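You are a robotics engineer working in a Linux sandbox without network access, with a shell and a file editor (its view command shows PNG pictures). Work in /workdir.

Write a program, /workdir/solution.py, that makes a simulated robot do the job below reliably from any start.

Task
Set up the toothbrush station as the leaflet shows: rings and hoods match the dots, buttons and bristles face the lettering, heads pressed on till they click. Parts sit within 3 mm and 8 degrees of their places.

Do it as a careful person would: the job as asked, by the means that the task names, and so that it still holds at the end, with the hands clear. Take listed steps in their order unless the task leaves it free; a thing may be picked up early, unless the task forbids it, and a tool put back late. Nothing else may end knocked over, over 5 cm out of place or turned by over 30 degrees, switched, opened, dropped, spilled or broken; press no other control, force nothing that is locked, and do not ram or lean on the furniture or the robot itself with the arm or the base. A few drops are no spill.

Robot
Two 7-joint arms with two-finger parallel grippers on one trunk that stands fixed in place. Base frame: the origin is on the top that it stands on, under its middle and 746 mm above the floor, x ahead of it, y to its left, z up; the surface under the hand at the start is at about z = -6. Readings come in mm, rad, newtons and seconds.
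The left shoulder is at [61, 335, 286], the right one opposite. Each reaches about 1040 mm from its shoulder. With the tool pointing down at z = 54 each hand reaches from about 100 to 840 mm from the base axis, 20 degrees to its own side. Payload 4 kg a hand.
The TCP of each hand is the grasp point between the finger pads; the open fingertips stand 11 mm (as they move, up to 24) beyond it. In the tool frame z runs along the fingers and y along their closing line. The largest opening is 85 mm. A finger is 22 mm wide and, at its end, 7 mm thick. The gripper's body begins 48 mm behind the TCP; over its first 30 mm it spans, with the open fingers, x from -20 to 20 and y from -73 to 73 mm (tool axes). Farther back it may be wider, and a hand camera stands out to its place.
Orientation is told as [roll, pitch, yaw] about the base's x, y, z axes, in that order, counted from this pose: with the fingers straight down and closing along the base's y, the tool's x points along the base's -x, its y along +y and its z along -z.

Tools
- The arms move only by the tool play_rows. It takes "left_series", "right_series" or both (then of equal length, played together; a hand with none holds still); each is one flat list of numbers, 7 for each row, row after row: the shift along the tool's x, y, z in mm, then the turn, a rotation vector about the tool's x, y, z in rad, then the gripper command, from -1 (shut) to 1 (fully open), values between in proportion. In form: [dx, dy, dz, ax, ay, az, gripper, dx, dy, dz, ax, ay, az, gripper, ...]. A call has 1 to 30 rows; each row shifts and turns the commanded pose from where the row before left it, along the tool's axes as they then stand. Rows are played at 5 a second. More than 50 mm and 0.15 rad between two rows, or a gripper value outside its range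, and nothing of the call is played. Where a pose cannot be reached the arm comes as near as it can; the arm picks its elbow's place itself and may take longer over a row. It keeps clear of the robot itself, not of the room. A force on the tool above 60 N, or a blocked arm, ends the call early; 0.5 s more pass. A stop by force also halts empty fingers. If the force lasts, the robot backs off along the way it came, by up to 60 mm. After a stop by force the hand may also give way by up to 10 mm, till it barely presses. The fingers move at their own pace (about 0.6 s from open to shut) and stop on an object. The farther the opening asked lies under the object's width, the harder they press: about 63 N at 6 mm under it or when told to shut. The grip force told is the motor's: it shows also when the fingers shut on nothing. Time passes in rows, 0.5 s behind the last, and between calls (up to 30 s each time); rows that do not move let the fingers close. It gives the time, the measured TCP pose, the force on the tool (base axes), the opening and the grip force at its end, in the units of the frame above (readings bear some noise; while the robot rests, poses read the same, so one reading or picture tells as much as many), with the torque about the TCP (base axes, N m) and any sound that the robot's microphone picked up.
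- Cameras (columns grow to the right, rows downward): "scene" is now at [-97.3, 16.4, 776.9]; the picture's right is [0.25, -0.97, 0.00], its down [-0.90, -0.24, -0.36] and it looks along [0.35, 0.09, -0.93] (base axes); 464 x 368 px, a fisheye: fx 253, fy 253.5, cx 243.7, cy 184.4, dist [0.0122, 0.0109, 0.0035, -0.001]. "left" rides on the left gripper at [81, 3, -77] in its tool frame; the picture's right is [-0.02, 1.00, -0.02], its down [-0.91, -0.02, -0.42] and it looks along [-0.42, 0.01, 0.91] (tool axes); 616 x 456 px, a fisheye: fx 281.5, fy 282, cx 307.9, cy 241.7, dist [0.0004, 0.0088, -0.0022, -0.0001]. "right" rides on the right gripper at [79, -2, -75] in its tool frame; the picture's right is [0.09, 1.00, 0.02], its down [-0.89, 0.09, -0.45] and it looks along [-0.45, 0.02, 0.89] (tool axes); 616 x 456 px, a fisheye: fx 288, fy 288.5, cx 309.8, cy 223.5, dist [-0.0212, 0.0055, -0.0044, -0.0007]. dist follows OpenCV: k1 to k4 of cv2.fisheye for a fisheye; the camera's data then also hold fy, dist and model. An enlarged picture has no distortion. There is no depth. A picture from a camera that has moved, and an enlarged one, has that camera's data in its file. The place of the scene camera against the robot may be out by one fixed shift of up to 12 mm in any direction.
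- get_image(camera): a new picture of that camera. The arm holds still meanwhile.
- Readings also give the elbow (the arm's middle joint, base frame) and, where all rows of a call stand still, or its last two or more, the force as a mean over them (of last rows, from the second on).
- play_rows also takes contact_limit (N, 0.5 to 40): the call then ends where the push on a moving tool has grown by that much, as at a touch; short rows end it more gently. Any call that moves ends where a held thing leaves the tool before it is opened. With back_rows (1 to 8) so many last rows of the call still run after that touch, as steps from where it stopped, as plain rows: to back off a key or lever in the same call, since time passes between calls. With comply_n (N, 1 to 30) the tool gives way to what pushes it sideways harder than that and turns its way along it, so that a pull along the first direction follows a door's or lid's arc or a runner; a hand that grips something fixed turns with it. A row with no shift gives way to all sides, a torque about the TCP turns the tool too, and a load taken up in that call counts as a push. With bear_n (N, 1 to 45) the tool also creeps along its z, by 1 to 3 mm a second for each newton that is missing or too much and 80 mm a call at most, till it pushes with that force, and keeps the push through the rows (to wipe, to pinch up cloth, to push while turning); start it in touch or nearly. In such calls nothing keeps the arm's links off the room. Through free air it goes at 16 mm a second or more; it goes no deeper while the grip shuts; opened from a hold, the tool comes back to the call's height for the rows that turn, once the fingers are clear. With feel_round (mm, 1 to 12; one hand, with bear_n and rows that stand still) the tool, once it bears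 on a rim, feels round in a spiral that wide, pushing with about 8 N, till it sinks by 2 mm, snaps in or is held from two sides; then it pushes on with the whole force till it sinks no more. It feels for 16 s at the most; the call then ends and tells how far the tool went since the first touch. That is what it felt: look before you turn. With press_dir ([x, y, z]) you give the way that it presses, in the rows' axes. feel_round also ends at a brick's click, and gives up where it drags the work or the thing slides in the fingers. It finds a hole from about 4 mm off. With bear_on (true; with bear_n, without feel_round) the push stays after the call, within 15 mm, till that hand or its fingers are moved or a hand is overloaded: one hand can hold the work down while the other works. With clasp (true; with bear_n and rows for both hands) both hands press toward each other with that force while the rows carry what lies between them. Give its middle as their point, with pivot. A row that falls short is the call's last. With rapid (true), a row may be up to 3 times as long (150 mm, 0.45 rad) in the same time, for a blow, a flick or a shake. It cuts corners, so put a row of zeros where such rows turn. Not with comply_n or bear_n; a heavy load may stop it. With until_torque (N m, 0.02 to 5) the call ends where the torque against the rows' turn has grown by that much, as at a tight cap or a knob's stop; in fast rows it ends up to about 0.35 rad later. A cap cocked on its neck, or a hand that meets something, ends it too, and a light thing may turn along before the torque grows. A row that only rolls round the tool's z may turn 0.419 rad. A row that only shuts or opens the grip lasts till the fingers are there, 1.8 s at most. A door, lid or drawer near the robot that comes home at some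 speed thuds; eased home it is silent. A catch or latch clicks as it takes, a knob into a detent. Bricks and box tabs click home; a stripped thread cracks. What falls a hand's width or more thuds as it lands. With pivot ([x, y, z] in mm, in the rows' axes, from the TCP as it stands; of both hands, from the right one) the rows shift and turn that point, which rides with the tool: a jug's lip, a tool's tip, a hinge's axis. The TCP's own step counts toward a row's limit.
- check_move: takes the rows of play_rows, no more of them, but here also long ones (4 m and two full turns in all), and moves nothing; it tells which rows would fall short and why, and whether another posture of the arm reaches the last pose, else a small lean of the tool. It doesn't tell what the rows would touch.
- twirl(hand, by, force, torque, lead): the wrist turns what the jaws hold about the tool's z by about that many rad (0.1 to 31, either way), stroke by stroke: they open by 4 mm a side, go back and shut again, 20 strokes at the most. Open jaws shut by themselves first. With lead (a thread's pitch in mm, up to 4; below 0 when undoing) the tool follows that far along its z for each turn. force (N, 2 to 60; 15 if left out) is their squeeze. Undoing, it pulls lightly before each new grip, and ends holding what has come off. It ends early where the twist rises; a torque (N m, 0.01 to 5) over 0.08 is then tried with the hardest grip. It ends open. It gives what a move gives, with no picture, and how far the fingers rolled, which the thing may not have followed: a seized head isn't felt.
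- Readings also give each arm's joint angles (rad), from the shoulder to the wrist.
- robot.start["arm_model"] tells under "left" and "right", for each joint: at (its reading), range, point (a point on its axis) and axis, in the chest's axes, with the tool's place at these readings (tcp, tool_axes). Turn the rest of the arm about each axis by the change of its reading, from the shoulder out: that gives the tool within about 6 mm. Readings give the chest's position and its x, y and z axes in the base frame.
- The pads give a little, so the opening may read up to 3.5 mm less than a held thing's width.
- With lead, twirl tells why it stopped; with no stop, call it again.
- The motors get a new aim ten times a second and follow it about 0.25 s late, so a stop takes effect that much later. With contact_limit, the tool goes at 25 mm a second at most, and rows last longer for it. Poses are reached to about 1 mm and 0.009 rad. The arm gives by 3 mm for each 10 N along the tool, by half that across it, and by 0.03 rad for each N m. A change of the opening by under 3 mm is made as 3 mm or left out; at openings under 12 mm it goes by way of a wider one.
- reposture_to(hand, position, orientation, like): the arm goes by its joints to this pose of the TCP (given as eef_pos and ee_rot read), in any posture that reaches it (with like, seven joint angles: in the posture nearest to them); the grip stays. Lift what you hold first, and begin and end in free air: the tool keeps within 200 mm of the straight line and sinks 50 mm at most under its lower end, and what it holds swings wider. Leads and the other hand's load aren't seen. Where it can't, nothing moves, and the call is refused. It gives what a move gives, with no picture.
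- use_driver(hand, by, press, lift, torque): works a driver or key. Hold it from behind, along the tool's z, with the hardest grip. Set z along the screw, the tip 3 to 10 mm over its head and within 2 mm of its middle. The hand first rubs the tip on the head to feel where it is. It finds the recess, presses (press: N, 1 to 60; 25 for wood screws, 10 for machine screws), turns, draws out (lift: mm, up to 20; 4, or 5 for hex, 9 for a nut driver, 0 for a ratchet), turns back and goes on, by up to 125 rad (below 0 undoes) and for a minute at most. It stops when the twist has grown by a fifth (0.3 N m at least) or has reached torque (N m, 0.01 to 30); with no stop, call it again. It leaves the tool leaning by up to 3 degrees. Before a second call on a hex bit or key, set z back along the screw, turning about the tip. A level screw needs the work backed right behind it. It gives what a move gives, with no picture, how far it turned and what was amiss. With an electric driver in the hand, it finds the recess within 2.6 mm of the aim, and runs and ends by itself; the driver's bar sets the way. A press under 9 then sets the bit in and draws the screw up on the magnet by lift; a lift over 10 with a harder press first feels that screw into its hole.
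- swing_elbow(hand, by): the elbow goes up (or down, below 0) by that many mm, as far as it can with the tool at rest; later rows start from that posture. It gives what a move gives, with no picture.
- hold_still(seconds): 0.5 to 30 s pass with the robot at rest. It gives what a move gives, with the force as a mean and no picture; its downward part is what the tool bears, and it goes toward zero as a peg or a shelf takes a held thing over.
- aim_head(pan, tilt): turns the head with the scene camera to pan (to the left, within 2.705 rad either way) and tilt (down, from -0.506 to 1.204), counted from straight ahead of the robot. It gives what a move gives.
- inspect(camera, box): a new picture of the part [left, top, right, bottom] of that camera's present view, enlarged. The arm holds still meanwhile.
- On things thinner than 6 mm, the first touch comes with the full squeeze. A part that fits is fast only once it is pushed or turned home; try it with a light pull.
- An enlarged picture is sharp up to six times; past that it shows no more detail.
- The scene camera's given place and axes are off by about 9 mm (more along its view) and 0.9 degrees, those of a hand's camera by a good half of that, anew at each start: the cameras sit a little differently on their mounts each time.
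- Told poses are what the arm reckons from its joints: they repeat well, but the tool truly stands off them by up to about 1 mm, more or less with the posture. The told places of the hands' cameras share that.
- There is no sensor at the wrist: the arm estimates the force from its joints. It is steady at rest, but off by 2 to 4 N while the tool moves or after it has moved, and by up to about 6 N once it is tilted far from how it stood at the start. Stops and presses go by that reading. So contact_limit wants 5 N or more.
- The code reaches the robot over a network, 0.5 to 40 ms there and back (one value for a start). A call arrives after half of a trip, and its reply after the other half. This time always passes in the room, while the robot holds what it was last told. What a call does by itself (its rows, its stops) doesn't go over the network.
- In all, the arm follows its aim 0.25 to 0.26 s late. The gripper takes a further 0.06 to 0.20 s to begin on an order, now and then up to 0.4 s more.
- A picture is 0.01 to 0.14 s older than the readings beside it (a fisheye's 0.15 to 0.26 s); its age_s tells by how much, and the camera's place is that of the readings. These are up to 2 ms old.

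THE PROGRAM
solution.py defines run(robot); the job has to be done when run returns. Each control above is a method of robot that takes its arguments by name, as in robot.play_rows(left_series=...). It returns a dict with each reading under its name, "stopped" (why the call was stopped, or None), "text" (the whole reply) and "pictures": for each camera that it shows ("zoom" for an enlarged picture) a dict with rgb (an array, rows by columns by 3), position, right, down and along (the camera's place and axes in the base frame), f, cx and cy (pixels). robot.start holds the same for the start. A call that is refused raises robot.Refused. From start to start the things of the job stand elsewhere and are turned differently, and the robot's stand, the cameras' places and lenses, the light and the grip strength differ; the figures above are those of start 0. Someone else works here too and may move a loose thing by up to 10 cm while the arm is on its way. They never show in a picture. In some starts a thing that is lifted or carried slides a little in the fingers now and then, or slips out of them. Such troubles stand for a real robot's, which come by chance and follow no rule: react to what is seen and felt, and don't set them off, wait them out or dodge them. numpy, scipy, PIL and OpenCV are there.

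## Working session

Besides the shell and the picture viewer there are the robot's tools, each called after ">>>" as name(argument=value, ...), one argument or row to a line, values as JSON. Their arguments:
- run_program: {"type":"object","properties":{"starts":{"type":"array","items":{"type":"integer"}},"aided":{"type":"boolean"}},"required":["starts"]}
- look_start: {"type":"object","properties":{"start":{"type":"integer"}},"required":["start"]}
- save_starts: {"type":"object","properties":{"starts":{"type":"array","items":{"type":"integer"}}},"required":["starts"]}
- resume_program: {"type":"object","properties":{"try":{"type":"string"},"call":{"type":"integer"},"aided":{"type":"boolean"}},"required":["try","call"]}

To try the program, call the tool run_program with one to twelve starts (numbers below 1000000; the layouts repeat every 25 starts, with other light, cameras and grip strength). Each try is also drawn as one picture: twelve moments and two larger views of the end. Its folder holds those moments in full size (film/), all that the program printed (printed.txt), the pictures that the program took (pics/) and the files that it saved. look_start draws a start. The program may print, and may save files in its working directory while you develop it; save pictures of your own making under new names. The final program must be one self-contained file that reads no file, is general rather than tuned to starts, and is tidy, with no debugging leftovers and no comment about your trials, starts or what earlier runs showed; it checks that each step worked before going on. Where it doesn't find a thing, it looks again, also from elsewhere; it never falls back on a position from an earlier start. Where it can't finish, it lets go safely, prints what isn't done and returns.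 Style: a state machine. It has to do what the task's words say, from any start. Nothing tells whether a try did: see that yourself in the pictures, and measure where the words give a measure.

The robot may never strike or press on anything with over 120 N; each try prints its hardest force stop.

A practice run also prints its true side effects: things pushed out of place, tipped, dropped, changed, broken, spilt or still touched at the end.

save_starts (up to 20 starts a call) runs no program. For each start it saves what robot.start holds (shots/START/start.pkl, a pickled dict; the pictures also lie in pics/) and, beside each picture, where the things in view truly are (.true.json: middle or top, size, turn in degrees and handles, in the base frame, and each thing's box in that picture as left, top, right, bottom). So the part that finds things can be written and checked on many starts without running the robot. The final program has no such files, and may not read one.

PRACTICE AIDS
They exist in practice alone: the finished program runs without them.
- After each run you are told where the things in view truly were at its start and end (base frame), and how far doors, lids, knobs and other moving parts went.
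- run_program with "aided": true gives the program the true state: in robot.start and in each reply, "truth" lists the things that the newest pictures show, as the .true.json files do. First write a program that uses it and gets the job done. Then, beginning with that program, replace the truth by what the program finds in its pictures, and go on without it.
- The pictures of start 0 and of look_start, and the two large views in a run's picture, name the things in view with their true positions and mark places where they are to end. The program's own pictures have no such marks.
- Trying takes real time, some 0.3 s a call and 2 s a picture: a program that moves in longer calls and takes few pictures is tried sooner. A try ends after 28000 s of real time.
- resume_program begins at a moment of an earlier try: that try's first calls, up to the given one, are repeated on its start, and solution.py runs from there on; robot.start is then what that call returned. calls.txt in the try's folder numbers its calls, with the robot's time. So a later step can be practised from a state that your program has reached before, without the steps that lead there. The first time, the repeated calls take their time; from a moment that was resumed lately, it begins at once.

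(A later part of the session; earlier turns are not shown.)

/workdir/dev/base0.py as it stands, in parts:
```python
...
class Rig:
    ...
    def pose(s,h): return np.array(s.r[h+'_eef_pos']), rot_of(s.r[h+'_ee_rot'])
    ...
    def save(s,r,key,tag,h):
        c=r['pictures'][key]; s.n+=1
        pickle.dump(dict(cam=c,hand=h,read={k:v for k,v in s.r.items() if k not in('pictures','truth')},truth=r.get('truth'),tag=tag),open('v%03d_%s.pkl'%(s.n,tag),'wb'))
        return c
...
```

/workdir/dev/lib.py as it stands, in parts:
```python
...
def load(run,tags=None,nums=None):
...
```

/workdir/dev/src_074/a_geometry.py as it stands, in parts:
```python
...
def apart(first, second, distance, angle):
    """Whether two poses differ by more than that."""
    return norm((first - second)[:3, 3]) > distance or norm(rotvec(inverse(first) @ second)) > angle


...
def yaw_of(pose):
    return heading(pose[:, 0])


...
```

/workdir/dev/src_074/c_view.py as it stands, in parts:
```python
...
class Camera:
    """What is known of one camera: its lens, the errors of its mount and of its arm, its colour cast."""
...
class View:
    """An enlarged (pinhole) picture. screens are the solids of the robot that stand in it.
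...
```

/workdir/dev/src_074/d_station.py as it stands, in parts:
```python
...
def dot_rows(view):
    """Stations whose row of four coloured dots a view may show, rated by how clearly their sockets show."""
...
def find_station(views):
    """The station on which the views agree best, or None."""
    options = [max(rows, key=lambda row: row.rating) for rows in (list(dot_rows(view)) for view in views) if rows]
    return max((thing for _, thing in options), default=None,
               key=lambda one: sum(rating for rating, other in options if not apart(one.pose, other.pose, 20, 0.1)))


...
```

>>> run_program(
  starts=[302,303,304,305,306,307],
)

```text
start 302: the program ran to its end; ended at 1168 s after 799 calls; force stops 0; side effects: none; picture: runs/075_start302/film.png
truly, at the start (base frame, mm): toothbrush handle middle [305.0, 289.0, 74.0], turned 81.0 degrees; red ring middle [331.0, -489.0, -6.0], turned -156.0 degrees; red hood middle [203.0, -540.0, 4.0], turned 17.0 degrees; toothbrush handle middle [294.0, 236.0, 74.0], turned 137.0 degrees; yellow ring middle [411.0, -443.0, -6.0], turned 136.0 degrees; yellow hood middle [74.0, -473.0, 4.0], turned -148.0 degrees; toothbrush handle middle [282.0, 183.0, 74.0], turned -90.0 degrees; green ring middle [194.0, -445.0, 4.0], turned 46.0 degrees; green hood middle [188.0, -486.0, 14.0], turned 91.0 degrees; toothbrush handle middle [271.0, 130.0, 74.0], turned -153.0 degrees; blue ring middle [361.0, -181.0, -6.0], turned -76.0 degrees; blue hood middle [355.0, -272.0, 4.0], turned -108.0 degrees; rinsing beaker middle [431.0, 212.0, 28.0], turned 45.0 degrees; rinsing beaker middle [402.0, 94.0, 28.0], turned 86.0 degrees; floss tray middle [334.0, -403.0, 7.0], turned -109.0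 degrees; sand timer middle [115.0, 122.0, 25.0], turned 36.0 degrees
truly, at the end (base frame, mm): toothbrush handle middle [310.0, -20.0, 80.0], turned -102.0 degrees; red ring middle [309.0, -20.0, 130.0], turned -79.0 degrees; red hood middle [306.0, -19.0, 199.0], turned 79.0 degrees; toothbrush handle middle [280.0, -161.0, 80.0], turned -102.0 degrees; yellow ring middle [301.0, -67.0, 130.0], turned -160.0 degrees; yellow hood middle [296.0, -66.0, 199.0], turned 78.0 degrees; toothbrush handle middle [300.0, -68.0, 80.0], turned -102.0 degrees; green ring middle [290.0, -115.0, 130.0], turned 124.0 degrees; green hood middle [287.0, -113.0, 199.0], turned -101.0 degrees; toothbrush handle middle [291.0, -114.0, 80.0], turned -102.0 degrees; blue ring middle [280.0, -162.0, 130.0], turned 17.0 degrees; blue hood middle [276.0, -160.0, 199.0], turned -102.0 degrees; rinsing beaker middle [296.0, 42.0, 40.0], turned 3.0 degrees; rinsing beaker middle [242.0, -214.0, 40.0], turned 60.0 degrees; floss tray middle [239.0, -50.0, 18.0], turned -102.0 degrees; sand timer middle [218.0, -147.0, 37.0], turned 99.0 degrees
The toothbrush station is set up.

start 303: the program ran to its end; ended at 1607 s after 1027 calls; force stops 0; side effects: none; picture: runs/075_start303/film.png
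truly, at the start (base frame, mm): toothbrush handle middle [270.0, 347.0, 78.0], turned 2.0 degrees; red ring middle [385.0, -374.0, 2.0], turned -33.0 degrees; red hood middle [125.0, -417.0, 11.0], turned -162.0 degrees; toothbrush handle middle [261.0, 296.0, 78.0], turned -14.0 degrees; yellow ring middle [405.0, -512.0, 2.0], turned -131.0 degrees; yellow hood middle [241.0, -332.0, 21.0], turned -86.0 degrees; toothbrush handle middle [252.0, 244.0, 78.0], turned -177.0 degrees; green ring middle [515.0, -394.0, 2.0], turned 11.0 degrees; green hood middle [108.0, -139.0, 11.0], turned 119.0 degrees; toothbrush handle middle [242.0, 193.0, 78.0], turned -19.0 degrees; blue ring middle [323.0, -556.0, 2.0], turned 160.0 degrees; blue hood middle [377.0, -324.0, 11.0], turned -83.0 degrees; rinsing beaker middle [103.0, 224.0, 34.0], turned 131.0 degrees; rinsing beaker middle [351.0, 235.0, 34.0], turned -23.0 degrees; floss tray middle [11.0, -199.0, 14.0], turned -109.0 degrees; sand timer middle [456.0, 294.0, 31.0], turned -102.0 degrees
truly, at the end (base frame, mm): toothbrush handle middle [306.0, 7.0, 84.0], turned -100.0 degrees; red ring middle [306.0, 6.0, 132.0], turned 45.0 degrees; red hood middle [303.0, 7.0, 198.0], turned -99.0 degrees; toothbrush handle middle [299.0, -39.0, 84.0], turned -98.0 degrees; yellow ring middle [299.0, -39.0, 132.0], turned -57.0 degrees; yellow hood middle [294.0, -38.0, 198.0], turned 79.0 degrees; toothbrush handle middle [293.0, -85.0, 84.0], turned -99.0 degrees; green ring middle [293.0, -84.0, 132.0], turned 68.0 degrees; green hood middle [289.0, -85.0, 198.0], turned -100.0 degrees; toothbrush handle middle [285.0, -130.0, 84.0], turned -99.0 degrees; blue ring middle [284.0, -131.0, 132.0], turned -102.0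 degrees; blue hood middle [281.0, -129.0, 198.0], turned 81.0 degrees; rinsing beaker middle [291.0, 66.0, 45.0], turned -103.0 degrees; rinsing beaker middle [250.0, -181.0, 45.0], turned -79.0 degrees; floss tray middle [241.0, -25.0, 25.0], turned 81.0 degrees; sand timer middle [225.0, -118.0, 42.0], turned -171.0 degrees
The toothbrush station is set up.

start 304: the program ran to its end; ended at 1178 s after 786 calls; force stops 0; side effects: none; picture: runs/075_start304/film.png
truly, at the start (base frame, mm): toothbrush handle middle [98.0, 222.0, 77.0], turned 8.0 degrees; red ring middle [336.0, -242.0, 9.0], turned -92.0 degrees; red hood middle [238.0, -189.0, 9.0], turned 84.0 degrees; toothbrush handle middle [106.0, 169.0, 77.0], turned 79.0 degrees; yellow ring middle [551.0, -448.0, -1.0], turned 106.0 degrees; yellow hood middle [291.0, -500.0, 9.0], turned 144.0 degrees; toothbrush handle middle [115.0, 116.0, 77.0], turned 109.0 degrees; green ring middle [605.0, -335.0, -1.0], turned -129.0 degrees; green hood middle [204.0, -11.0, 9.0], turned -19.0 degrees; toothbrush handle middle [123.0, 63.0, 78.0], turned -49.0 degrees; blue ring middle [200.0, -365.0, -1.0], turned 138.0 degrees; blue hood middle [385.0, -507.0, 9.0], turned 37.0 degrees; rinsing beaker middle [205.0, 350.0, 32.0], turned -82.0 degrees; rinsing beaker middle [298.0, 319.0, 32.0], turned 3.0 degrees; floss tray middle [508.0, -284.0, 11.0], turned -12.0 degrees; sand timer middle [418.0, -61.0, 29.0], turned -75.0 degrees
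truly, at the end (base frame, mm): toothbrush handle middle [322.0, 45.0, 83.0], turned -79.0 degrees; red ring middle [322.0, 45.0, 133.0], turned 40.0 degrees; red hood middle [318.0, 44.0, 200.0], turned 100.0 degrees; toothbrush handle middle [331.0, -2.0, 83.0], turned -79.0 degrees; yellow ring middle [331.0, -3.0, 133.0], turned -169.0 degrees; yellow hood middle [327.0, -2.0, 200.0], turned -80.0 degrees; toothbrush handle middle [341.0, -49.0, 83.0], turned -82.0 degrees; green ring middle [341.0, -49.0, 133.0], turned -60.0 degrees; green hood middle [336.0, -50.0, 200.0], turned -79.0 degrees; toothbrush handle middle [349.0, -96.0, 83.0], turned -80.0 degrees; blue ring middle [348.0, -96.0, 133.0], turned 75.0 degrees; blue hood middle [344.0, -97.0, 200.0], turned 101.0 degrees; rinsing beaker middle [285.0, 95.0, 44.0], turned 104.0 degrees; rinsing beaker middle [333.0, -157.0, 44.0], turned -166.0 degrees; floss tray middle [270.0, -10.0, 23.0], turned 101.0 degrees; sand timer middle [287.0, -105.0, 41.0], turned -65.0 degrees
The toothbrush station is set up.

start 305: the program ran to its end; ended at 1284 s after 827 calls; force stops 0; side effects: none; picture: runs/075_start305/film.png
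truly, at the start (base frame, mm): toothbrush handle middle [261.0, 445.0, 76.0], turned 113.0 degrees; red ring middle [430.0, -172.0, -1.0], turned 175.0 degrees; red hood middle [300.0, -441.0, 18.0], turned -30.0 degrees; toothbrush handle middle [268.0, 393.0, 76.0], turned 128.0 degrees; yellow ring middle [303.0, -228.0, 8.0], turned -179.0 degrees; yellow hood middle [212.0, -359.0, 8.0], turned -1.0 degrees; toothbrush handle middle [275.0, 340.0, 76.0], turned 82.0 degrees; green ring middle [191.0, -268.0, -1.0], turned -49.0 degrees; green hood middle [205.0, -457.0, 8.0], turned 105.0 degrees; toothbrush handle middle [283.0, 288.0, 76.0], turned -170.0 degrees; blue ring middle [377.0, -227.0, 8.0], turned -78.0 degrees; blue hood middle [234.0, -230.0, 4.0], turned 141.0 degrees; rinsing beaker middle [433.0, 489.0, 31.0], turned 42.0 degrees; rinsing beaker middle [338.0, 422.0, 31.0], turned -20.0 degrees; floss tray middle [505.0, -220.0, 11.0], turned -101.0 degrees; sand timer middle [179.0, -16.0, 29.0], turned 127.0 degrees
truly, at the end (base frame, mm): toothbrush handle middle [310.0, 45.0, 82.0], turned -86.0 degrees; red ring middle [308.0, 92.0, 131.0], turned -148.0 degrees; red hood middle [304.0, 92.0, 198.0], turned 94.0 degrees; toothbrush handle middle [308.0, 92.0, 82.0], turned -87.0 degrees; yellow ring middle [310.0, 45.0, 131.0], turned -144.0 degrees; yellow hood middle [306.0, 46.0, 198.0], turned 94.0 degrees; toothbrush handle middle [313.0, -2.0, 82.0], turned -86.0 degrees; green ring middle [312.0, -1.0, 131.0], turned -167.0 degrees; green hood middle [309.0, -3.0, 198.0], turned 94.0 degrees; toothbrush handle middle [316.0, -49.0, 82.0], turned -87.0 degrees; blue ring middle [316.0, -49.0, 131.0], turned -158.0 degrees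; blue hood middle [312.0, -48.0, 198.0], turned -86.0 degrees; rinsing beaker middle [278.0, 148.0, 43.0], turned -30.0 degrees; rinsing beaker middle [293.0, -107.0, 43.0], turned -92.0 degrees; floss tray middle [249.0, 47.0, 22.0], turned -87.0 degrees; sand timer middle [255.0, -50.0, 40.0], turned 101.0 degrees
The toothbrush station is set up.

start 306: the program ran to its end; ended at 332 s after 470 calls; force stops 3, the hardest at 64 N; side effects: none; picture: runs/075_start306/film.png
truly, at the start (base frame, mm): toothbrush handle middle [221.0, 325.0, 82.0], turned -79.0 degrees; red hood middle [126.0, -112.0, 14.0], turned 24.0 degrees; toothbrush handle middle [202.0, 275.0, 82.0], turned -103.0 degrees; yellow ring middle [370.0, -305.0, 4.0], turned 172.0 degrees; yellow hood middle [124.0, -232.0, 14.0], turned 63.0 degrees; toothbrush handle middle [182.0, 226.0, 82.0], turned -119.0 degrees; green hood middle [236.0, -517.0, 14.0], turned -2.0 degrees; toothbrush handle middle [163.0, 176.0, 82.0], turned 12.0 degrees; blue ring middle [151.0, -278.0, 14.0], turned 43.0 degrees; blue hood middle [326.0, -388.0, 14.0], turned 70.0 degrees; rinsing beaker middle [387.0, 133.0, 37.0], turned -67.0 degrees; rinsing beaker middle [482.0, 333.0, 37.0], turned -174.0 degrees; floss tray middle [386.0, -81.0, 16.0], turned 95.0 degrees; sand timer middle [393.0, 218.0, 34.0], turned -68.0 degrees; brush head middle [265.0, -328.0, 47.0], turned -80.0 degrees; brush head middle [275.0, -371.0, 47.0], turned -99.0 degrees
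truly, at the end (base frame, mm): toothbrush handle middle [221.0, 325.0, 82.0], turned -79.0 degrees; red hood middle [126.0, -112.0, 14.0], turned 24.0 degrees; toothbrush handle middle [202.0, 275.0, 82.0], turned -103.0 degrees; yellow ring middle [370.0, -305.0, 4.0], turned 172.0 degrees; yellow hood middle [124.0, -232.0, 14.0], turned 63.0 degrees; toothbrush handle middle [182.0, 226.0, 82.0], turned -119.0 degrees; green ring middle [104.0, -60.0, 4.0], turned 80.0 degrees; green hood middle [236.0, -517.0, 14.0], turned -2.0 degrees; toothbrush handle middle [163.0, 176.0, 82.0], turned 12.0 degrees; blue ring middle [151.0, -278.0, 14.0], turned 43.0 degrees; blue hood middle [326.0, -388.0, 14.0], turned 70.0 degrees; rinsing beaker middle [387.0, 133.0, 37.0], turned -67.0 degrees; rinsing beaker middle [482.0, 333.0, 37.0], turned -174.0 degrees; floss tray middle [386.0, -81.0, 16.0], turned 95.0 degrees; sand timer middle [393.0, 218.0, 34.0], turned -68.0 degrees; brush head middle [265.0, -328.0, 47.0], turned -80.0 degrees
Not in place: any part (no station seen)

start 307: the program ran to its end; ended at 1418 s after 964 calls; force stops 0; side effects: none; picture: runs/075_start307/film.png
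truly, at the start (base frame, mm): toothbrush handle middle [207.0, 356.0, 77.0], turned -80.0 degrees; red ring middle [168.0, -504.0, -3.0], turned 94.0 degrees; red hood middle [486.0, -283.0, 7.0], turned -158.0 degrees; toothbrush handle middle [198.0, 302.0, 77.0], turned 130.0 degrees; yellow ring middle [364.0, -180.0, -3.0], turned 23.0 degrees; yellow hood middle [414.0, -296.0, 7.0], turned -5.0 degrees; toothbrush handle middle [190.0, 248.0, 77.0], turned 108.0 degrees; green ring middle [319.0, -581.0, -3.0], turned -65.0 degrees; green hood middle [473.0, -433.0, 7.0], turned -84.0 degrees; toothbrush handle middle [181.0, 194.0, 77.0], turned -114.0 degrees; blue ring middle [253.0, -509.0, -3.0], turned 107.0 degrees; blue hood middle [170.0, -377.0, 7.0], turned -11.0 degrees; rinsing beaker middle [342.0, 362.0, 31.0], turned -20.0 degrees; rinsing beaker middle [385.0, 283.0, 31.0], turned -42.0 degrees; floss tray middle [55.0, -156.0, 9.0], turned 32.0 degrees; sand timer middle [40.0, 124.0, 28.0], turned 94.0 degrees
truly, at the end (base frame, mm): toothbrush handle middle [269.0, 26.0, 83.0], turned -87.0 degrees; red ring middle [269.0, 26.0, 133.0], turned -143.0 degrees; red hood middle [265.0, 26.0, 203.0], turned -89.0 degrees; toothbrush handle middle [271.0, -23.0, 83.0], turned -88.0 degrees; yellow ring middle [271.0, -23.0, 133.0], turned 40.0 degrees; yellow hood middle [267.0, -23.0, 203.0], turned -88.0 degrees; toothbrush handle middle [273.0, -72.0, 83.0], turned -88.0 degrees; green ring middle [273.0, -73.0, 133.0], turned 42.0 degrees; green hood middle [269.0, -72.0, 203.0], turned 92.0 degrees; toothbrush handle middle [274.0, -121.0, 83.0], turned -88.0 degrees; blue ring middle [274.0, -121.0, 133.0], turned -101.0 degrees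; blue hood middle [270.0, -120.0, 203.0], turned 92.0 degrees; rinsing beaker middle [241.0, 82.0, 42.0], turned -78.0 degrees; rinsing beaker middle [250.0, -180.0, 42.0], turned -115.0 degrees; floss tray middle [207.0, -21.0, 21.0], turned 92.0 degrees; sand timer middle [210.0, -120.0, 39.0], turned 81.0 degrees
The toothbrush station is set up.
```

```bash
cd /workdir; awk '{printf "%s", substr($4,1,1)=="r"?"R":substr($4,1,1)}' runs/075_start306/calls.txt; echo; ls runs/075_start306/pics | head -12; python -c "
from PIL import Image
i=Image.open('runs/075_start306/film.png'); print(i.size); i.thumbnail((1200,1200)); i.save('pics/a.png')"; cat src/d_station.py
```

```text
agiiiiiippspppRppRRpiiiiiiippRpiiiiippRpiiiiiiiiippRpiiiiiiiippRpiiiiiiippRpiiiiiiipppRppRRpiiiiiiippRpiiiiiiippRpiiiiiiippiiiiiiiippRpiiiiiiippRpiiiiiiippiipppRppRRpiiiiiiippRpiiiiippRpiiiiiiippRpiiiiiippRpiiiiiiiiippRpiiiiiipppRppRpiiiiiiippRpiiiiiiippRpiiiiiiippiiiiiiippRpiiiiiiiippRpiiiiiiippiipppRppRRpiiiiiiippRpiiiiippRpiiiiiippiiiiiiiippRpiiiiiiiippRpiiiiiiiipppRppRRpiiiiiiippiiiiippRpiiiiiiippRpiiiiiiippRpiiiiiiiiippRpiiiiiiiippiipppR
000_left.json
000_left.png
000_right.json
000_right.png
000_scene.json
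000_scene.png
002_scene.json
002_scene.png
003_zoom.json
003_zoom.png
004_zoom.json
004_zoom.png
(1280, 1000)
# ---------------------------------------------------------------- the station and the cameras' errors

DOT_TONES = {"red": (1.2, -0.1), "yellow": (0.3, -1.3), "green": (-0.8, -0.6), "blue": (-0.4, 0.5)}

Rated = collections.namedtuple("Rated", "rating thing")


def dot_rows(view):
    """Stations whose row of four coloured dots a view may show, rated by how clearly their sockets show."""
    step = 2.0
    plane = grid(np.arange(0, 800, step), np.arange(-500, 500, step), STATION_TOP - 5)
    pixels = view.project(plane)
    tone = sample(tone_of(view.rgb), pixels)
    chroma = np.ascontiguousarray(tone[..., :2])
    spot = norm(cv2.GaussianBlur(chroma, (0, 0), 3 / step) - cv2.GaussianBlur(chroma, (0, 0), 8 / step))
    spots = np.array([plane[index] for index in peaks(spot * view.contains(pixels, 8), 6, 0.12, 60)])
    for first, last in itertools.permutations(spots, 2):
        scale = norm(last - first) / (COLUMNS[-1] - COLUMNS[0])
        if 0.8 < scale < 1.2 and norm(np.linspace(first, last, 4)[:, None] - spots).min(1).max() <= 4:
            station = Thing("station", scale, standing((first + last) / 2, heading(last - first)) @ shift(-DOTS.mean(0) * scale))
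            between, within = (view.brightness(station.point(corners(xs, [SOCKET_Y], [STATION_TOP]))).mean()
                               for xs in ((-50, 0, 50), COLUMNS))
            if between - within > 0.03:
                yield Rated(between - within, station)


def find_station(views):
    """The station on which the views agree best, or None."""
    options = [max(rows, key=lambda row: row.rating) for rows in (list(dot_rows(view)) for view in views) if rows]
    return max((thing for _, thing in options), default=None,
               key=lambda one: sum(rating for rating, other in options if not apart(one.pose, other.pose, 20, 0.1)))


def read_dot(view, station, index, reach):
    """Where one dot shows within reach of its expected place: (pixel, tone against the top) or None."""
    step = 0.4
    span = np.arange(-(reach + DOT_RADIUS + 2), reach + DOT_RADIUS + 2, step)
    plane = station.point(grid(span, span, 0) + DOTS[index])
    pixels = view.project(plane)
    if not view.contains(pixels).all():
        return None
    rgb = sample(view.rgb, pixels)
    chroma = tone_of(rgb)[..., :2]
    chroma = chroma - np.median(chroma, (0, 1))
    vivid = cv2.GaussianBlur(norm(chroma), (0, 0), 1.5)
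    middle = np.unravel_index(cv2.GaussianBlur(vivid, (0, 0), 4 / step).argmax(), vivid.shape)
    labels = cv2.connectedComponents((vivid > vivid[middle] / 2).astype(np.uint8))[1]
    blob = (labels == labels[middle]).astype(np.uint8)
    brush = cv2.getStructuringElement(cv2.MORPH_ELLIPSE, (11, 11))
    core, wide = cv2.erode(blob, brush) > 0, cv2.dilate(blob, brush)
    around = cv2.dilate(wide, np.ones((5, 5), np.uint8)) > wide
    if vivid[middle] < 0.25 or not core.any() or not around.any():
        return None
    dot, top = np.median(rgb[core], 0), np.median(rgb[around], 0)
    across = dot - top * (dot @ top) / (top @ top)
    share = np.where(core, 1.0, np.clip((rgb @ across / (dot @ across) - 0.2) / 0.6, 0, 1) * wide)
    centre = (plane * share[..., None]).sum((0, 1)) / share.sum()
    disc = norm(plane - centre) < DOT_RADIUS * station.scale
    if np.abs(share - disc).sum() > 0.2 * disc.sum():
        return None
    return view.project(centre), (tone_of(dot) - tone_of(top))[:2]


def read_dots(views, station, reach):
    """All dots that show clearly, as (view, index, pixel, tone)."""
    seen = ((view, index, read_dot(view, station, index, reach)) for view in views for index in range(4))
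    return [(view, index, *dot) for view, index, dot in seen if dot]


def fit_cameras(sightings, station):
    """Fits the errors of the cameras and of their arms' joints to dots seen from many sides.

    The mean shift of each tool goes into its bias. Returns the station and the mean misfit in mm."""
    views = list(dict.fromkeys(view for view, *_ in sightings))
    cameras = list(dict.fromkeys(view.camera for view in views))
    spread = np.repeat([5.0, 7.0, 0.012, 0.3, 0.0012], [2, 1, 3, 3, 7])

    def misfit(x):
        for camera, error in zip(cameras, x[5:].reshape(-1, len(spread)) * spread):
            camera.correction, camera.bias, camera.joint_errors = shift(error[:3]) @ turn(error[3:6]), error[6:9], error[9:]
        for view in views:
            view.settle()
        dots = apply(standing(x[:3], x[3]), DOTS * x[4])
        gaps = [(view.project(dots[index] - view.tool_error[:3]) - pixel) / view.pixels_per_mm(dots[index])
                for view, index, pixel, _ in sightings]
        return np.concatenate(gaps + [0.4 * x[5:]])

    first = np.r_[station.pose[:3, 3], yaw_of(station.pose), station.scale, np.zeros(len(spread) * len(cameras))]
    rough = least_squares(misfit, first, x_scale="jac").x
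    best = least_squares(misfit, rough, x_scale="jac", loss="soft_l1", f_scale=0.6).x
    gaps = misfit(best)[:2 * len(sightings)].reshape(-1, 2)
    for camera in cameras:
        camera.bias += np.mean([view.tool_error[:3] for view, *_ in sightings if view.camera is camera], 0)
    return Thing("station", best[4], standing(best[:3], best[3])), float(norm(gaps).mean())


def balance(views, station):
    """Takes the tone of the station's top as each camera's neutral."""
    top = station.point([(x, y, STATION_TOP) for x in (-100, -50, 0, 50, 100) for y in (-2, 54)])
    for camera in {view.camera for view in views}:
        tones = [tone_of(sample(view.rgb, view.project(top)))[view.shows(top)] for view in views if view.camera is camera]
        camera.white = np.median(np.vstack(tones), 0)
    for view in views:
        view.settle()


def dot_colours(sightings):
    """The colours' names in the order of the station's columns."""
    tones = [np.median([tone for _, at, _, tone in sightings if at == index], 0) for index in range(4)]
    return max(itertools.permutations(DOT_TONES),
               key=lambda names: sum(unit(tone) @ unit(np.array(DOT_TONES[name])) for tone, name in zip(tones, names)))
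```

View /workdir/pics/a.png

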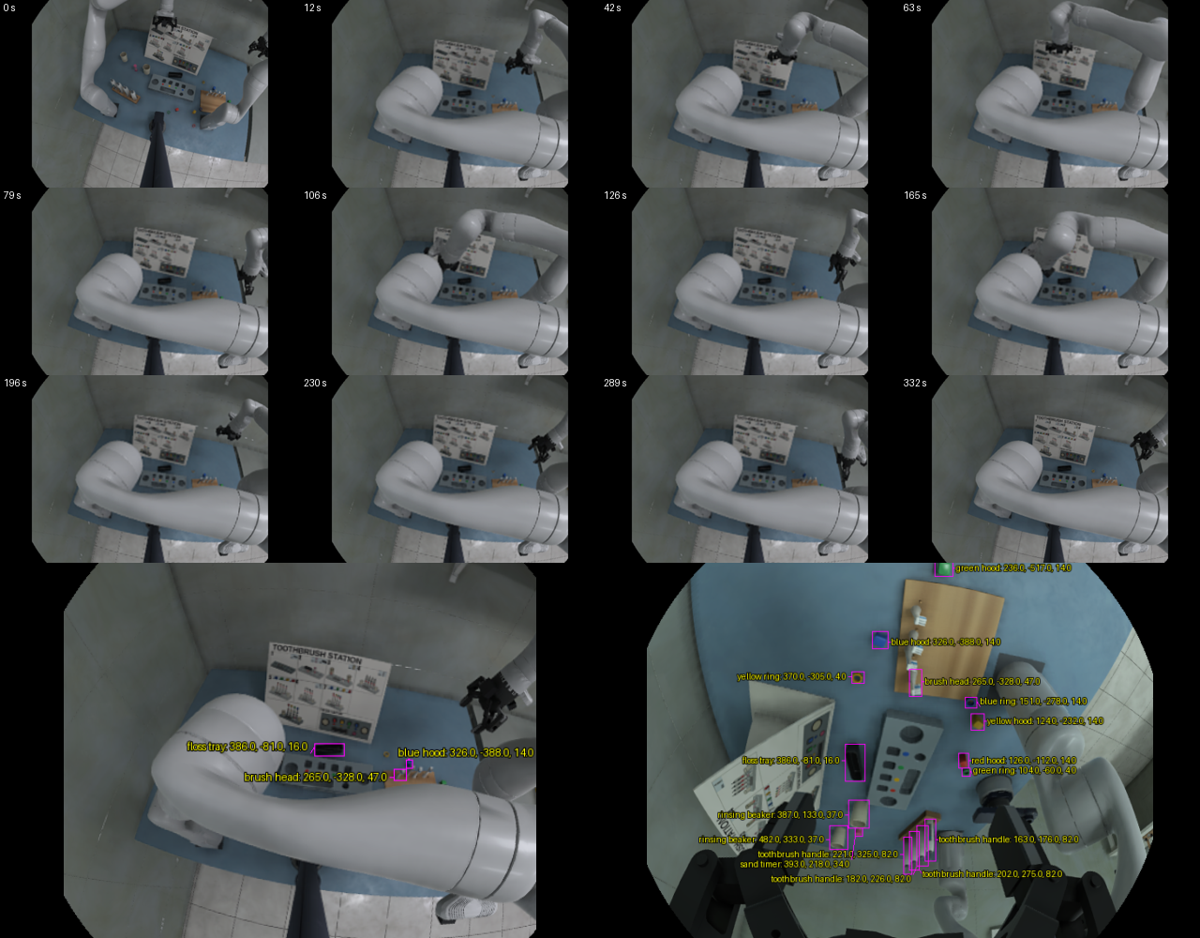

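```bash
cd /workdir && cat runs/075_start306/pics/003_zoom.json; cat runs/075_start306/pics/000_scene.json; sed -n 1,110p src/c_view.py; sed -n 1,44p src/j_scene.py; sed -n 84,105p src/j_scene.py; python mont.py pics/a.png 3 0.6 runs/075_start306/pics/00[3-8]_zoom.png
```

```text
{"position": [-81.4, 0.0, 787.5], "right": [0.0004, -1.0, 0.0], "down": [-0.8683, -0.0004, -0.496], "along": [0.496, 0.0002, -0.8683], "f": 664.7, "cx": 94.0, "cy": 174.5, "age_s": 0.189}{"position": [-95.8, 9.6, 776.9], "right": [0.1479, -0.989, 0.0], "down": [-0.9218, -0.1379, -0.3624], "along": [0.3584, 0.0536, -0.932], "f": 240.6, "cx": 242.6, "cy": 186.6, "fy": 241.1, "dist": [0.0143, 0.0109, 0.0039, -0.0016], "model": "fisheye", "age_s": 0.188}# ---------------------------------------------------------------- pictures

# Vivid paints: hue and its spread in degrees, least saturation.
HUES = {"red": (351, 22, 0.5), "yellow": (285, 13, 0.7), "green": (218, 33, 0.33), "blue": (126, 27, 0.38),
        "pink": (26, 17, 0.28), "wood": (310, 16, 0.33)}
# Pale paints: redness, blueness and their spread, range of brightness.
GREYS = {"white": (0.07, -0.06, 0.11, -1.0, 2.0), "cream": (0.11, -0.27, 0.17, -1.7, 2.0),
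         "bright": (0.07, -0.06, 0.11, 0.2, 2.0), "black": (0.05, -0.02, 0.17, -9.0, -0.8),
         "dark": (0.05, -0.02, 0.13, -9.0, -0.3)}


def sample(image, pixels):
    """Interpolates an image at pixels[..., (column, row)]; zero outside of it."""
    flat = np.asarray(pixels, np.float32).reshape(-1, 2)
    count = len(flat)
    padded = np.zeros((count // 1024 + 1, 1024, 2), np.float32)
    padded.reshape(-1, 2)[:count] = np.clip(flat, -9, 9999)
    values = cv2.remap(image, padded, None, cv2.INTER_LINEAR).astype(np.float32)
    return values.reshape(-1, *image.shape[2:])[:count].reshape(np.shape(pixels)[:-1] + image.shape[2:])


def tone_of(rgb):
    """Logarithmic colour: redness and blueness against green, and brightness."""
    level = np.log(np.asarray(rgb, np.float32) + 6)
    return np.stack([level[..., 0] - level[..., 1], level[..., 2] - level[..., 1], level.mean(-1)], -1)


def ramp(value, zero, one):
    return np.clip((value - zero) / (one - zero), 0, 1)


def likenesses(tone):
    """For each paint, how much tones look like it. They are counted from the tone of the station's top."""
    red, blue, light = cv2.split(tone)
    saturation, angle = cv2.cartToPolar(red, blue, angleInDegrees=True)
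    for paint, (hue, spread, vivid) in HUES.items():
        off = 180 - np.abs(np.abs(angle - hue) - 180)
        yield paint, ramp(off, spread + 5, spread - 5) * ramp(saturation, 0.75 * vivid, 1.25 * vivid)
    for paint, (redness, blueness, spread, too_dark, too_light) in GREYS.items():
        yield paint, (ramp(cv2.magnitude(red - redness, blue - blueness), spread + 0.03, spread - 0.03)
                      * ramp(light, too_dark - 0.15, too_dark + 0.15) * ramp(light, too_light + 0.15, too_light - 0.15))


class Camera:
    """What is known of one camera: its lens, the errors of its mount and of its arm, its colour cast."""

    def __init__(self, name, picture):
        self.name = name
        self.focal = np.array([picture["f"], picture["fy"]])
        self.centre = np.array([picture["cx"], picture["cy"]])
        self.distortion = np.array(picture["dist"])
        self.size = np.array(picture["rgb"].shape[1::-1])
        self.correction = np.eye(4)
        self.bias = np.zeros(3)
        self.joint_errors = np.zeros(7)
        self.white = np.zeros(3, np.float32)

    def project(self, points):
        """The fisheye picture's pixels for points that are given in the camera's frame."""
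        radial = np.maximum(norm(points[:, :2]), 1e-9)
        angle = np.minimum(np.arctan2(radial, points[:, 2]), 1.3)
        bent = angle * (1 + (angle[:, None] ** np.array([2, 4, 6, 8])) @ self.distortion)
        return points[:, :2] * (bent / radial)[:, None] * self.focal + self.centre

    def box(self, points):
        """The square of the fisheye picture round such points."""
        pixels = self.project(points)
        half = np.clip(np.ptp(pixels, axis=0).max() / 2, 30, self.size[1] / 2 - 20)
        middle = np.clip((pixels.min(0) + pixels.max(0)) / 2, half, self.size - half)
        return [float(v) for v in (*(middle - half), *(middle + half))]


def told_pose(picture):
    pose = shift(picture["position"])
    axes = np.array([picture["right"], picture["down"], picture["along"]]).T
    pose[:3, :3] = Rotation.from_matrix(axes).as_matrix()
    return pose


class View:
    """An enlarged (pinhole) picture. screens are the solids of the robot that stand in it.

    For a hand's camera, tcp is the tool's place and twists tell how each joint shifts and turns it there."""

    def __init__(self, camera, picture, screens=(), tcp=np.zeros(3), twists=np.zeros((7, 6))):
        self.camera = camera
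        self.tcp = tcp
        self.twists = twists
        self.told = told_pose(picture)
        self.focal = picture["f"]
        self.centre = np.array([picture["cx"], picture["cy"]])
        self.rgb = cv2.GaussianBlur(picture["rgb"], (0, 0), 0.8)
        self.size = np.array(self.rgb.shape[1::-1])
        self.screens = list(screens)
        self.settle()

    def settle(self):
        """Takes over what is now known of the camera and its arm."""
        self.tool_error = self.camera.joint_errors @ self.twists
        righting = shift(self.tcp + self.camera.bias) @ turn(self.tool_error[3:]) @ shift(-self.tcp)
        self.put(righting @ self.told @ self.camera.correction)
        self.layers = {}

    def put(self, pose):
        lens = np.array([[self.focal, 0, self.centre[0]], [0, self.focal, self.centre[1]], [0, 0, 1]])
        self.pose, self.eye, self.matrix = pose, pose[:3, 3], lens @ inverse(pose)[:3]

    def moved(self, change):
        twin = copy.copy(self)
        twin.put(change @ self.pose)
# ---------------------------------------------------------------- what is where

TOP_HALVES = (670, 450)
LEAFLET_STAIRS = (0, 4, 10, 19, 31, 46, 64, 86, 108, 130, 153)  # the steps that stand in for its slope
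TRUNK = [lathe("foot", (-10, 50), (45, 50)), Solid("block", corners((-80, 50), (-35, 35), (45, 112))),
         Solid("mast", corners((-100, 25), (-25, 25), (112, 800)))]


class Scene:
    """The parts, and the props among which they stand: station, leaflet, board and rack."""

    def __init__(self, station, shoulders):
        self.robot = TRUNK + [lathe("arm", (-300, 55), (55, 55)).moved(shift(shoulder)) for shoulder in shoulders]
        self.props = {"station": station}
        self.parts = []
        self.vacated = []  # the places where parts have been missed
        self.walls = []
        self.lay_top(station.pose @ shift(Y * 60))

    @property
    def station(self):
        return self.props["station"]

    @property
    def table(self):
        """The height of the table's top."""
        return self.station.pose[2, 3]

    def lay_top(self, pose):
        """Takes the table's top to lie at a pose, with the area to search on it and walls at its back and its left."""
        x, y = TOP_HALVES
        self.area = area_round(apply(pose, [X * x, X * -x, Y * y, Y * -y]), 0)
        self.top, *self.walls[:] = (Prism(apply(pose, corners(xs, ys, [800]))) for xs, ys in (
            ((-x, x), (-y, y)), ((-x, 2 * x), (y, 2 * y)), ((-x, -2 * x), (-2 * y, y))))

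    def things(self, *but):
        return [thing for thing in (*self.props.values(), *self.parts) if thing not in but]

    def blockers(self, thing, *but):
        """The solids that may hide some of a thing."""
        near = [other for other in self.things(thing, *but) if other.top > thing.bottom + 1
                and norm(other.middle - thing.middle) < 2 * other.shape.radius + thing.shape.radius + 60]
        return self.robot + [solid for other in near for solid in other.solids()]

                    tops[Prism(apply(thing.pose, rim), 1.5).beside(points) < 0] -= 21 * thing.scale
                heights = np.maximum(heights, tops)
        return heights

    def find_top(self, views):
        """The table's top is the rectangle of the commonest tint round the station."""
        step, area = 10.0, area_round(self.station.middle[None], 900)
        plane = grid(*(np.arange(low, high, step) for low, high in area.T), self.table)
        tints = np.array([(tone_of(sample(view.rgb, view.project(plane))) - view.camera.white)[..., :2] for view in views])
        shares = np.array([view.shows(plane) for view in views], float)
        shares /= shares.sum(0) + 0.1
        near = norm(plane - self.station.middle) < 480
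        counts, (edges, _) = np.histogramdd(tints[:, near].reshape(-1, 2), 200, [(-1, 1)] * 2, weights=shares[:, near].ravel())
        own = edges[list(np.unravel_index(cv2.GaussianBlur(counts, None, 4).argmax(), counts.shape))]
        votes = np.float32((ramp(norm(tints - own), 0.14, 0.02) * shares).sum(0))
        turns = [standing(self.station.middle, yaw) @ shift(-self.station.middle)
                 for yaw in yaw_of(self.station.pose) + np.arange(-0.3, 0.3, 0.01)]
        scores = np.array([cv2.blur(sample(votes, (apply(turned, plane)[..., :2] - area[0]) / step),
                                    [round(2 * half / step) for half in TOP_HALVES]) for turned in turns])
        which, *cell = np.unravel_index((scores * (norm(plane - self.station.middle) < 130)).argmax(), scores.shape)
        self.lay_top(turns[which] @ shift(plane[tuple(cell)] - (X + Y) * step / 2))
```

View /workdir/pics/a.png

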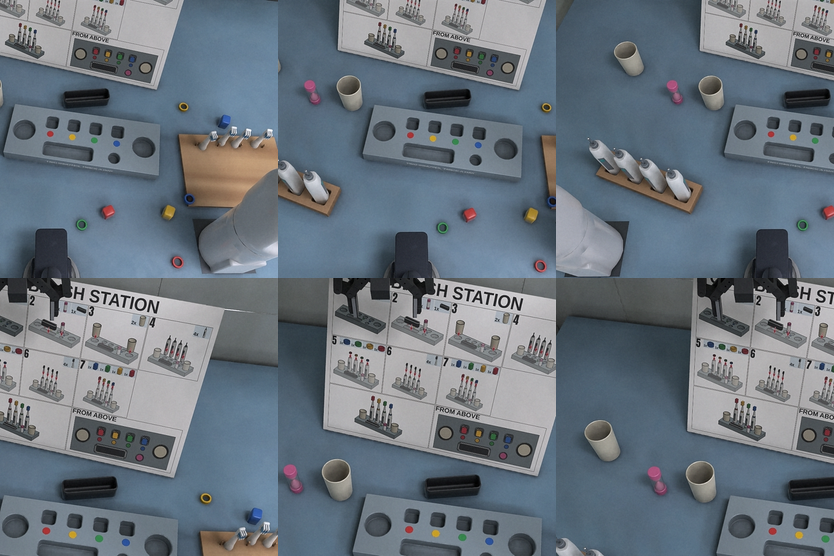

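```bash
cd /workdir/dev && cat > t92.py <<'EOF'
from lib import *
import json,os
def pic(f):
    d=json.load(open(f[:-4]+'.json')); d['rgb']=cv2.imread(f)[...,::-1].copy(); return d
def headviews(run):
    c=Camera('scene',pic(run+'/pics/000_scene.png'))
    return [View(c,pic(run+'/pics/%03d_zoom.png'%i)) for i in range(3,9)]
if __name__=='__main__':
  V=headviews('/workdir/runs/075_start306')
  for v in V: print([(round(float(r),3),t.pose[:2,3].round(),round(np.degrees(yaw_of(t.pose))),round(t.scale,2)) for r,t in dot_rows(v)])
  s=find_station(V); print(s.pose[:3,3],np.degrees(yaw_of(s.pose)))
  for run in sorted(glob.glob('/workdir/runs/0[67]*')):
    if not open(run+'/calls.txt').readline().endswith('aim_head\n') or not os.path.exists(run+'/pics/003_zoom.png'): continue
    V=headviews(run); s=find_station(V)
    R=[list(dot_rows(v)) for v in V]
    good=[max([r for r,t in x if not apart(t.pose,s.pose,20,.1)],default=0) for x in R]; bad=[max([r for r,t in x if apart(t.pose,s.pose,20,.1)],default=0) for x in R]
    print(run[14:],s.pose[:2,3].round(),round(np.degrees(yaw_of(s.pose))),np.array(good),np.array(bad) if any(bad) else '')
EOF
python t92.py; sed -n 110,145p ../src/c_view.py; grep -n "def peaks" -A14 ../src/*.py | cut -d- -f3-
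```

```text
[(0.65, array([273., -55.]), -99, np.float64(0.93)), (0.413, array([269., -55.]), 81, np.float64(0.93))]
[(0.657, array([271., -55.]), -99, np.float64(0.93)), (0.433, array([267., -55.]), 81, np.float64(0.93))]
[]
[(0.657, array([271., -55.]), -99, np.float64(0.93)), (0.984, array([267., -55.]), 81, np.float64(0.93))]
[(0.674, array([272., -55.]), -100, np.float64(0.93)), (0.994, array([268., -55.]), 80, np.float64(0.93))]
[]
[267.16 -54.71  -3.05] 80.94211187138235
063_start106 [274. -76.] -100 [0.73 0.71 0.   0.71 0.72 0.  ] [0.41 0.41 0.   0.85 0.36 0.  ]
063_start107 [251. -41.] -89 [0.65 0.66 0.   0.69 0.69 0.  ] [0.47 0.46 0.   0.   0.   0.  ]
063_start108 [306. -34.] -85 [0.64 0.64 0.63 0.65 0.65 0.  ] [0.33 0.27 0.31 0.31 0.3  0.  ]
063_start109 [308.  -5.] -87 [0.68 0.68 0.67 0.68 0.67 0.67] [0.32 0.33 0.34 0.33 0.33 0.3 ]
063_start110 [340. -19.] -91 [0.71 0.71 0.7  0.71 0.71 0.  ] [0.33 0.32 0.33 0.38 0.34 0.  ]
063_start114 [310.  45.] -82 [0.   0.69 0.68 0.   0.68 0.69] [0.   0.42 0.71 0.   0.28 0.42]
066_start115 [355. -82.] -79 [0.85 0.93 0.   0.87 0.97 0.  ] [0.38 0.29 0.   0.4  0.33 0.  ]
066_start116 [331. 141.] -96 [0.   0.68 0.67 0.   0.68 0.68] [0.   0.32 0.34 0.   0.36 0.36]
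066_start117 [355.  12.] -101 [0.72 0.71 0.72 0.71 0.69 0.72] [0.36 0.34 0.31 0.34 0.37 0.4 ]
066_start118 [ 299. -132.] -84 [0.86 0.87 0.   0.85 0.84 0.  ] [0.29 0.27 0.   0.27 0.29 0.  ]
066_start119 [ 302. -133.] -85 [0.81 0.79 0.   0.78 0.79 0.  ] [0.43 0.43 0.   0.4  0.41 0.35]
066_start122 [261. 223.] -83 [0.   0.   0.69 0.   0.   0.7 ] [0.   0.   0.39 0.   0.   0.46]
067_start111 [276.  11.] -84 [0.66 0.66 0.66 0.68 0.65 0.66] [0.42 0.32 0.41 0.3  0.33 0.36]
067_start120 [300.   5.] -85 [0.64 0.61 0.62 0.6  0.63 0.62] [0.44 0.43 0.45 0.44 0.45 0.45]
067_start121 [297.  24.] -105 [0.62 0.62 0.61 0.   0.62 0.61] [0.34 0.31 0.33 0.   0.36 0.34]
067_start124 [355.  60.] -109 [0.   0.62 0.64 0.   0.64 0.65] [0.   0.27 0.31 0.   0.25 0.31]
067_start143 [287. -99.] -84 [0.71 0.71 0.   0.72 0.72 0.  ] [0.35 0.35 0.   0.3  0.31 0.  ]
067_start144 [ 307. -126.] -84 [0.83 0.81 0.   0.79 0.78 0.  ] [0.38 0.27 0.45 0.34 0.36 0.49]
068_start200 [296. -20.] -93 [0.62 0.63 0.63 0.6  0.62 0.  ] [0.39 0.43 0.38 0.46 0.39 0.  ]
068_start203 [278. -64.] -98 [0.63 0.63 0.   0.63 0.64 0.  ] [0.32 0.41 0.   0.36 0.42 0.  ]
068_start206 [273. -64.] -100 [0.74 0.76 0.   0.78 0.75 0.  ] [0.34 0.37 0.   0.   0.75 0.  ]
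068_start209 [289.   4.] -88 [0.7  0.71 0.68 0.71 0.69 0.69] [0.34 0.35 0.31 0.37 0.29 0.37]
068_start212 [318.  97.] -96 [0.   0.66 0.66 0.   0.66 0.66] [0.   0.53 0.51 0.   0.51 0.5 ]
068_start215 [348. -76.] -78 [0.95 0.91 0.   1.03 1.02 0.  ] [0.4  0.39 0.   0.35 0.36 0.  ]
069_start215 [348. -76.] -78 [0.95 0.91 0.   1.03 1.02 0.  ] [0.4  0.39 0.   0.35 0.36 0.  ]
070_start201 [ 253. -157.] -98 [0.8  0.81 0.   0.74 0.76 0.  ] [0.38 0.31 0.   0.   0.   0.  ]
070_start204 [304. -48.] -79 [0.72 0.75 0.   0.72 0.74 0.  ] [0.34 0.33 0.   0.37 0.34 0.  ]
070_start207 [235. -42.] -88 [0.66 0.67 0.   0.   0.   0.  ] [0.46 0.43 0.   0.   0.   0.  ]
070_start210 [308. -19.] -90 [0.65 0.7  0.68 0.69 0.67 0.  ] [0.32 0.38 0.33 0.3  0.35 0.  ]
070_start213 [301. 110.] -109 [0.   0.67 0.67 0.   0.68 0.68] [0.   0.33 0.33 0.   0.35 0.36]
070_start215 [348. -76.] -78 [0.94 0.93 0.   1.04 0.96 0.  ] [0.4  0.39 0.   0.33 0.35 0.  ]
071_start202 [267. -95.] -102 [0.74 0.73 0.   0.72 0.74 0.  ] [0.36 0.37 0.   0.42 0.   0.17]
071_start205 [276.  39.] -87 [0.65 0.66 0.65 0.   0.65 0.64] [0.47 0.38 1.07 0.   0.46 0.32]
071_start208 [296. -31.] -85 [0.64 0.65 0.65 0.63 0.65 0.  ] [0.31 0.36 0.34 0.37 0.4  0.  ]
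071_start211 [289.  18.] -83 [0.69 0.69 0.69 0.73 0.68 0.71] [0.38 0.29 0.34 0.19 0.34 0.33]
071_start214 [317.  56.] -83 [0.   0.77 0.75 0.   0.72 0.75] [0.   0.31 0.66 0.   0.33 0.27]
071_start215 [348. -76.] -78 [0.95 0.91 0.   1.03 1.03 0.  ] [0.4  0.39 0.   0.35 0.36 0.  ]
072_start215 [348. -76.] -78 [0.95 0.91 0.   1.03 1.02 0.  ] [0.4  0.39 0.   0.35 0.36 0.  ]
072_start216 [334. 132.] -97 [0.   0.71 0.72 0.   0.74 0.75] [0.   0.31 0.35 0.   0.35 0.36]
072_start217 [353.  24.] -99 [0.66 0.66 0.65 0.69 0.68 0.66] [0.39 0.25 0.4  0.16 0.31 0.31]
072_start218 [ 274. -121.] -85 [0.88 0.88 0.   0.84 0.79 0.  ] [0.33 0.33 0.   0.37 0.37 0.  ]
072_start219 [ 308. -129.] -84 [0.75 0.71 0.   0.72 0.71 0.  ] [0.35 0.34 0.24 0.33 0.42 0.  ]
072_start220 [299.   5.] -86 [0.66 0.69 0.66 0.68 0.68 0.65] [0.39 0.42 0.32 0.3  0.34 0.41]
074_start221 [308.  30.] -103 [0.62 0.63 0.64 0.   0.64 0.63] [0.35 0.39 0.38 0.   0.41 0.4 ]
074_start222 [253. 219.] -85 [0.   0.   0.67 0.   0.   0.65] [0.   0.   0.37 0.   0.   0.  ]
074_start223 [486.  82.] -178 [0.87 0.85 0.87 0.89 0.86 0.86] [0.26 0.27 0.3  0.   0.3  0.29]
074_start224 [359.  27.] -110 [0.69 0.68 0.7  0.68 0.69 0.68] [0.48 0.46 0.45 0.74 0.48 0.34]
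074_start300 [282.  -8.] -93 [0.65 0.63 0.64 0.65 0.65 0.65] [0.38 0.37 0.38 0.45 0.47 0.46]
074_start301 [ 264. -152.] -99 [0.79 0.77 0.   0.77 0.78 0.  ] [0.29 0.25 0.   0.   0.   0.  ]
075_start302 [271. -82.] -101 [0.7  0.7  0.   0.68 0.7  0.  ] [0.38 0.36 0.   0.   0.87 0.  ]
075_start303 [263. -58.] -99 [0.76 0.78 0.   0.77 0.77 0.  ] [0.41 0.36 0.   0.41 0.43 0.  ]
075_start304 [291. -35.] -79 [0.75 0.75 0.75 0.76 0.77 0.  ] [0.37 0.4  0.38 0.32 0.32 0.  ]
075_start305 [282.  34.] -87 [0.65 0.66 0.66 0.   0.66 0.66] [0.37 0.39 0.36 0.   0.4  0.41]
075_start306 [267. -55.] 81 [0.41 0.43 0.   0.98 0.99 0.  ] [0.65 0.66 0.   0.66 0.67 0.  ]
075_start307 [250. -43.] -88 [0.71 0.71 0.   0.7  0.72 0.  ] [0.47 0.48 0.   0.   0.   0.  ]
        twin.put(change @ self.pose)
        twin.screens = [solid.moved(change) for solid in self.screens]
        return twin

    def layer(self, paint):
        """How much each pixel looks like a paint, from 0 to 255; "clear" is 255 where no screen stands.

        Black that fringes a screen counts as a part of it."""
        if not self.layers:
            clear = self.layers["clear"] = np.full(self.rgb.shape[:2], 255, np.uint8)
            for solid in self.screens:
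                cv2.fillConvexPoly(clear, cv2.convexHull(self.project(solid.points).astype(np.int32)), 0)
            tone = tone_of(self.rgb) - self.camera.white
            clear[(cv2.distanceTransform(clear, cv2.DIST_L2, 3) < min(0.1 * self.focal, 50)) & (tone[..., 2] < -0.65)] = 0
            for name, share in likenesses(tone):
                self.layers[name] = (share * clear).astype(np.uint8)
        return self.layers[paint]

    def share(self, paint, pixels):
        return sample(self.layer(paint), pixels) / 255

    def brightness(self, points):
        return tone_of(sample(self.rgb, self.project(points)))[..., 2]

    def project(self, points):
        image = points @ self.matrix[:, :3].T + self.matrix[:, 3]
        return image[..., :2] / np.maximum(image[..., 2:], 1.0)

    def contains(self, pixels, margin=2):
        return ((pixels >= margin) & (pixels < self.size - 1 - margin)).all(-1)

    def shows(self, points):
        return self.share("clear", self.project(points)) > 0.5

    def pixels_per_mm(self, points):
        return self.focal / np.maximum(points @ self.matrix[2, :3] + self.matrix[2, 3], 1.0)
../src/a_geometry.py:122:def peaks(score, radius, floor, most):
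    """Indices of the highest local maxima of a map, the best first."""
    score = score.astype(np.float32)
    size = 2 * radius + 1
    top = (score >= cv2.dilate(score, np.ones((size, size), np.uint8))) & (score > floor)
    found = []
    for index in np.argwhere(top)[np.argsort(-score[top])]:
        if all(np.abs(index - other).max() > radius for other in found):
            found.append(index)
            if len(found) == most:
                break
    return [tuple(index) for index in found]
```

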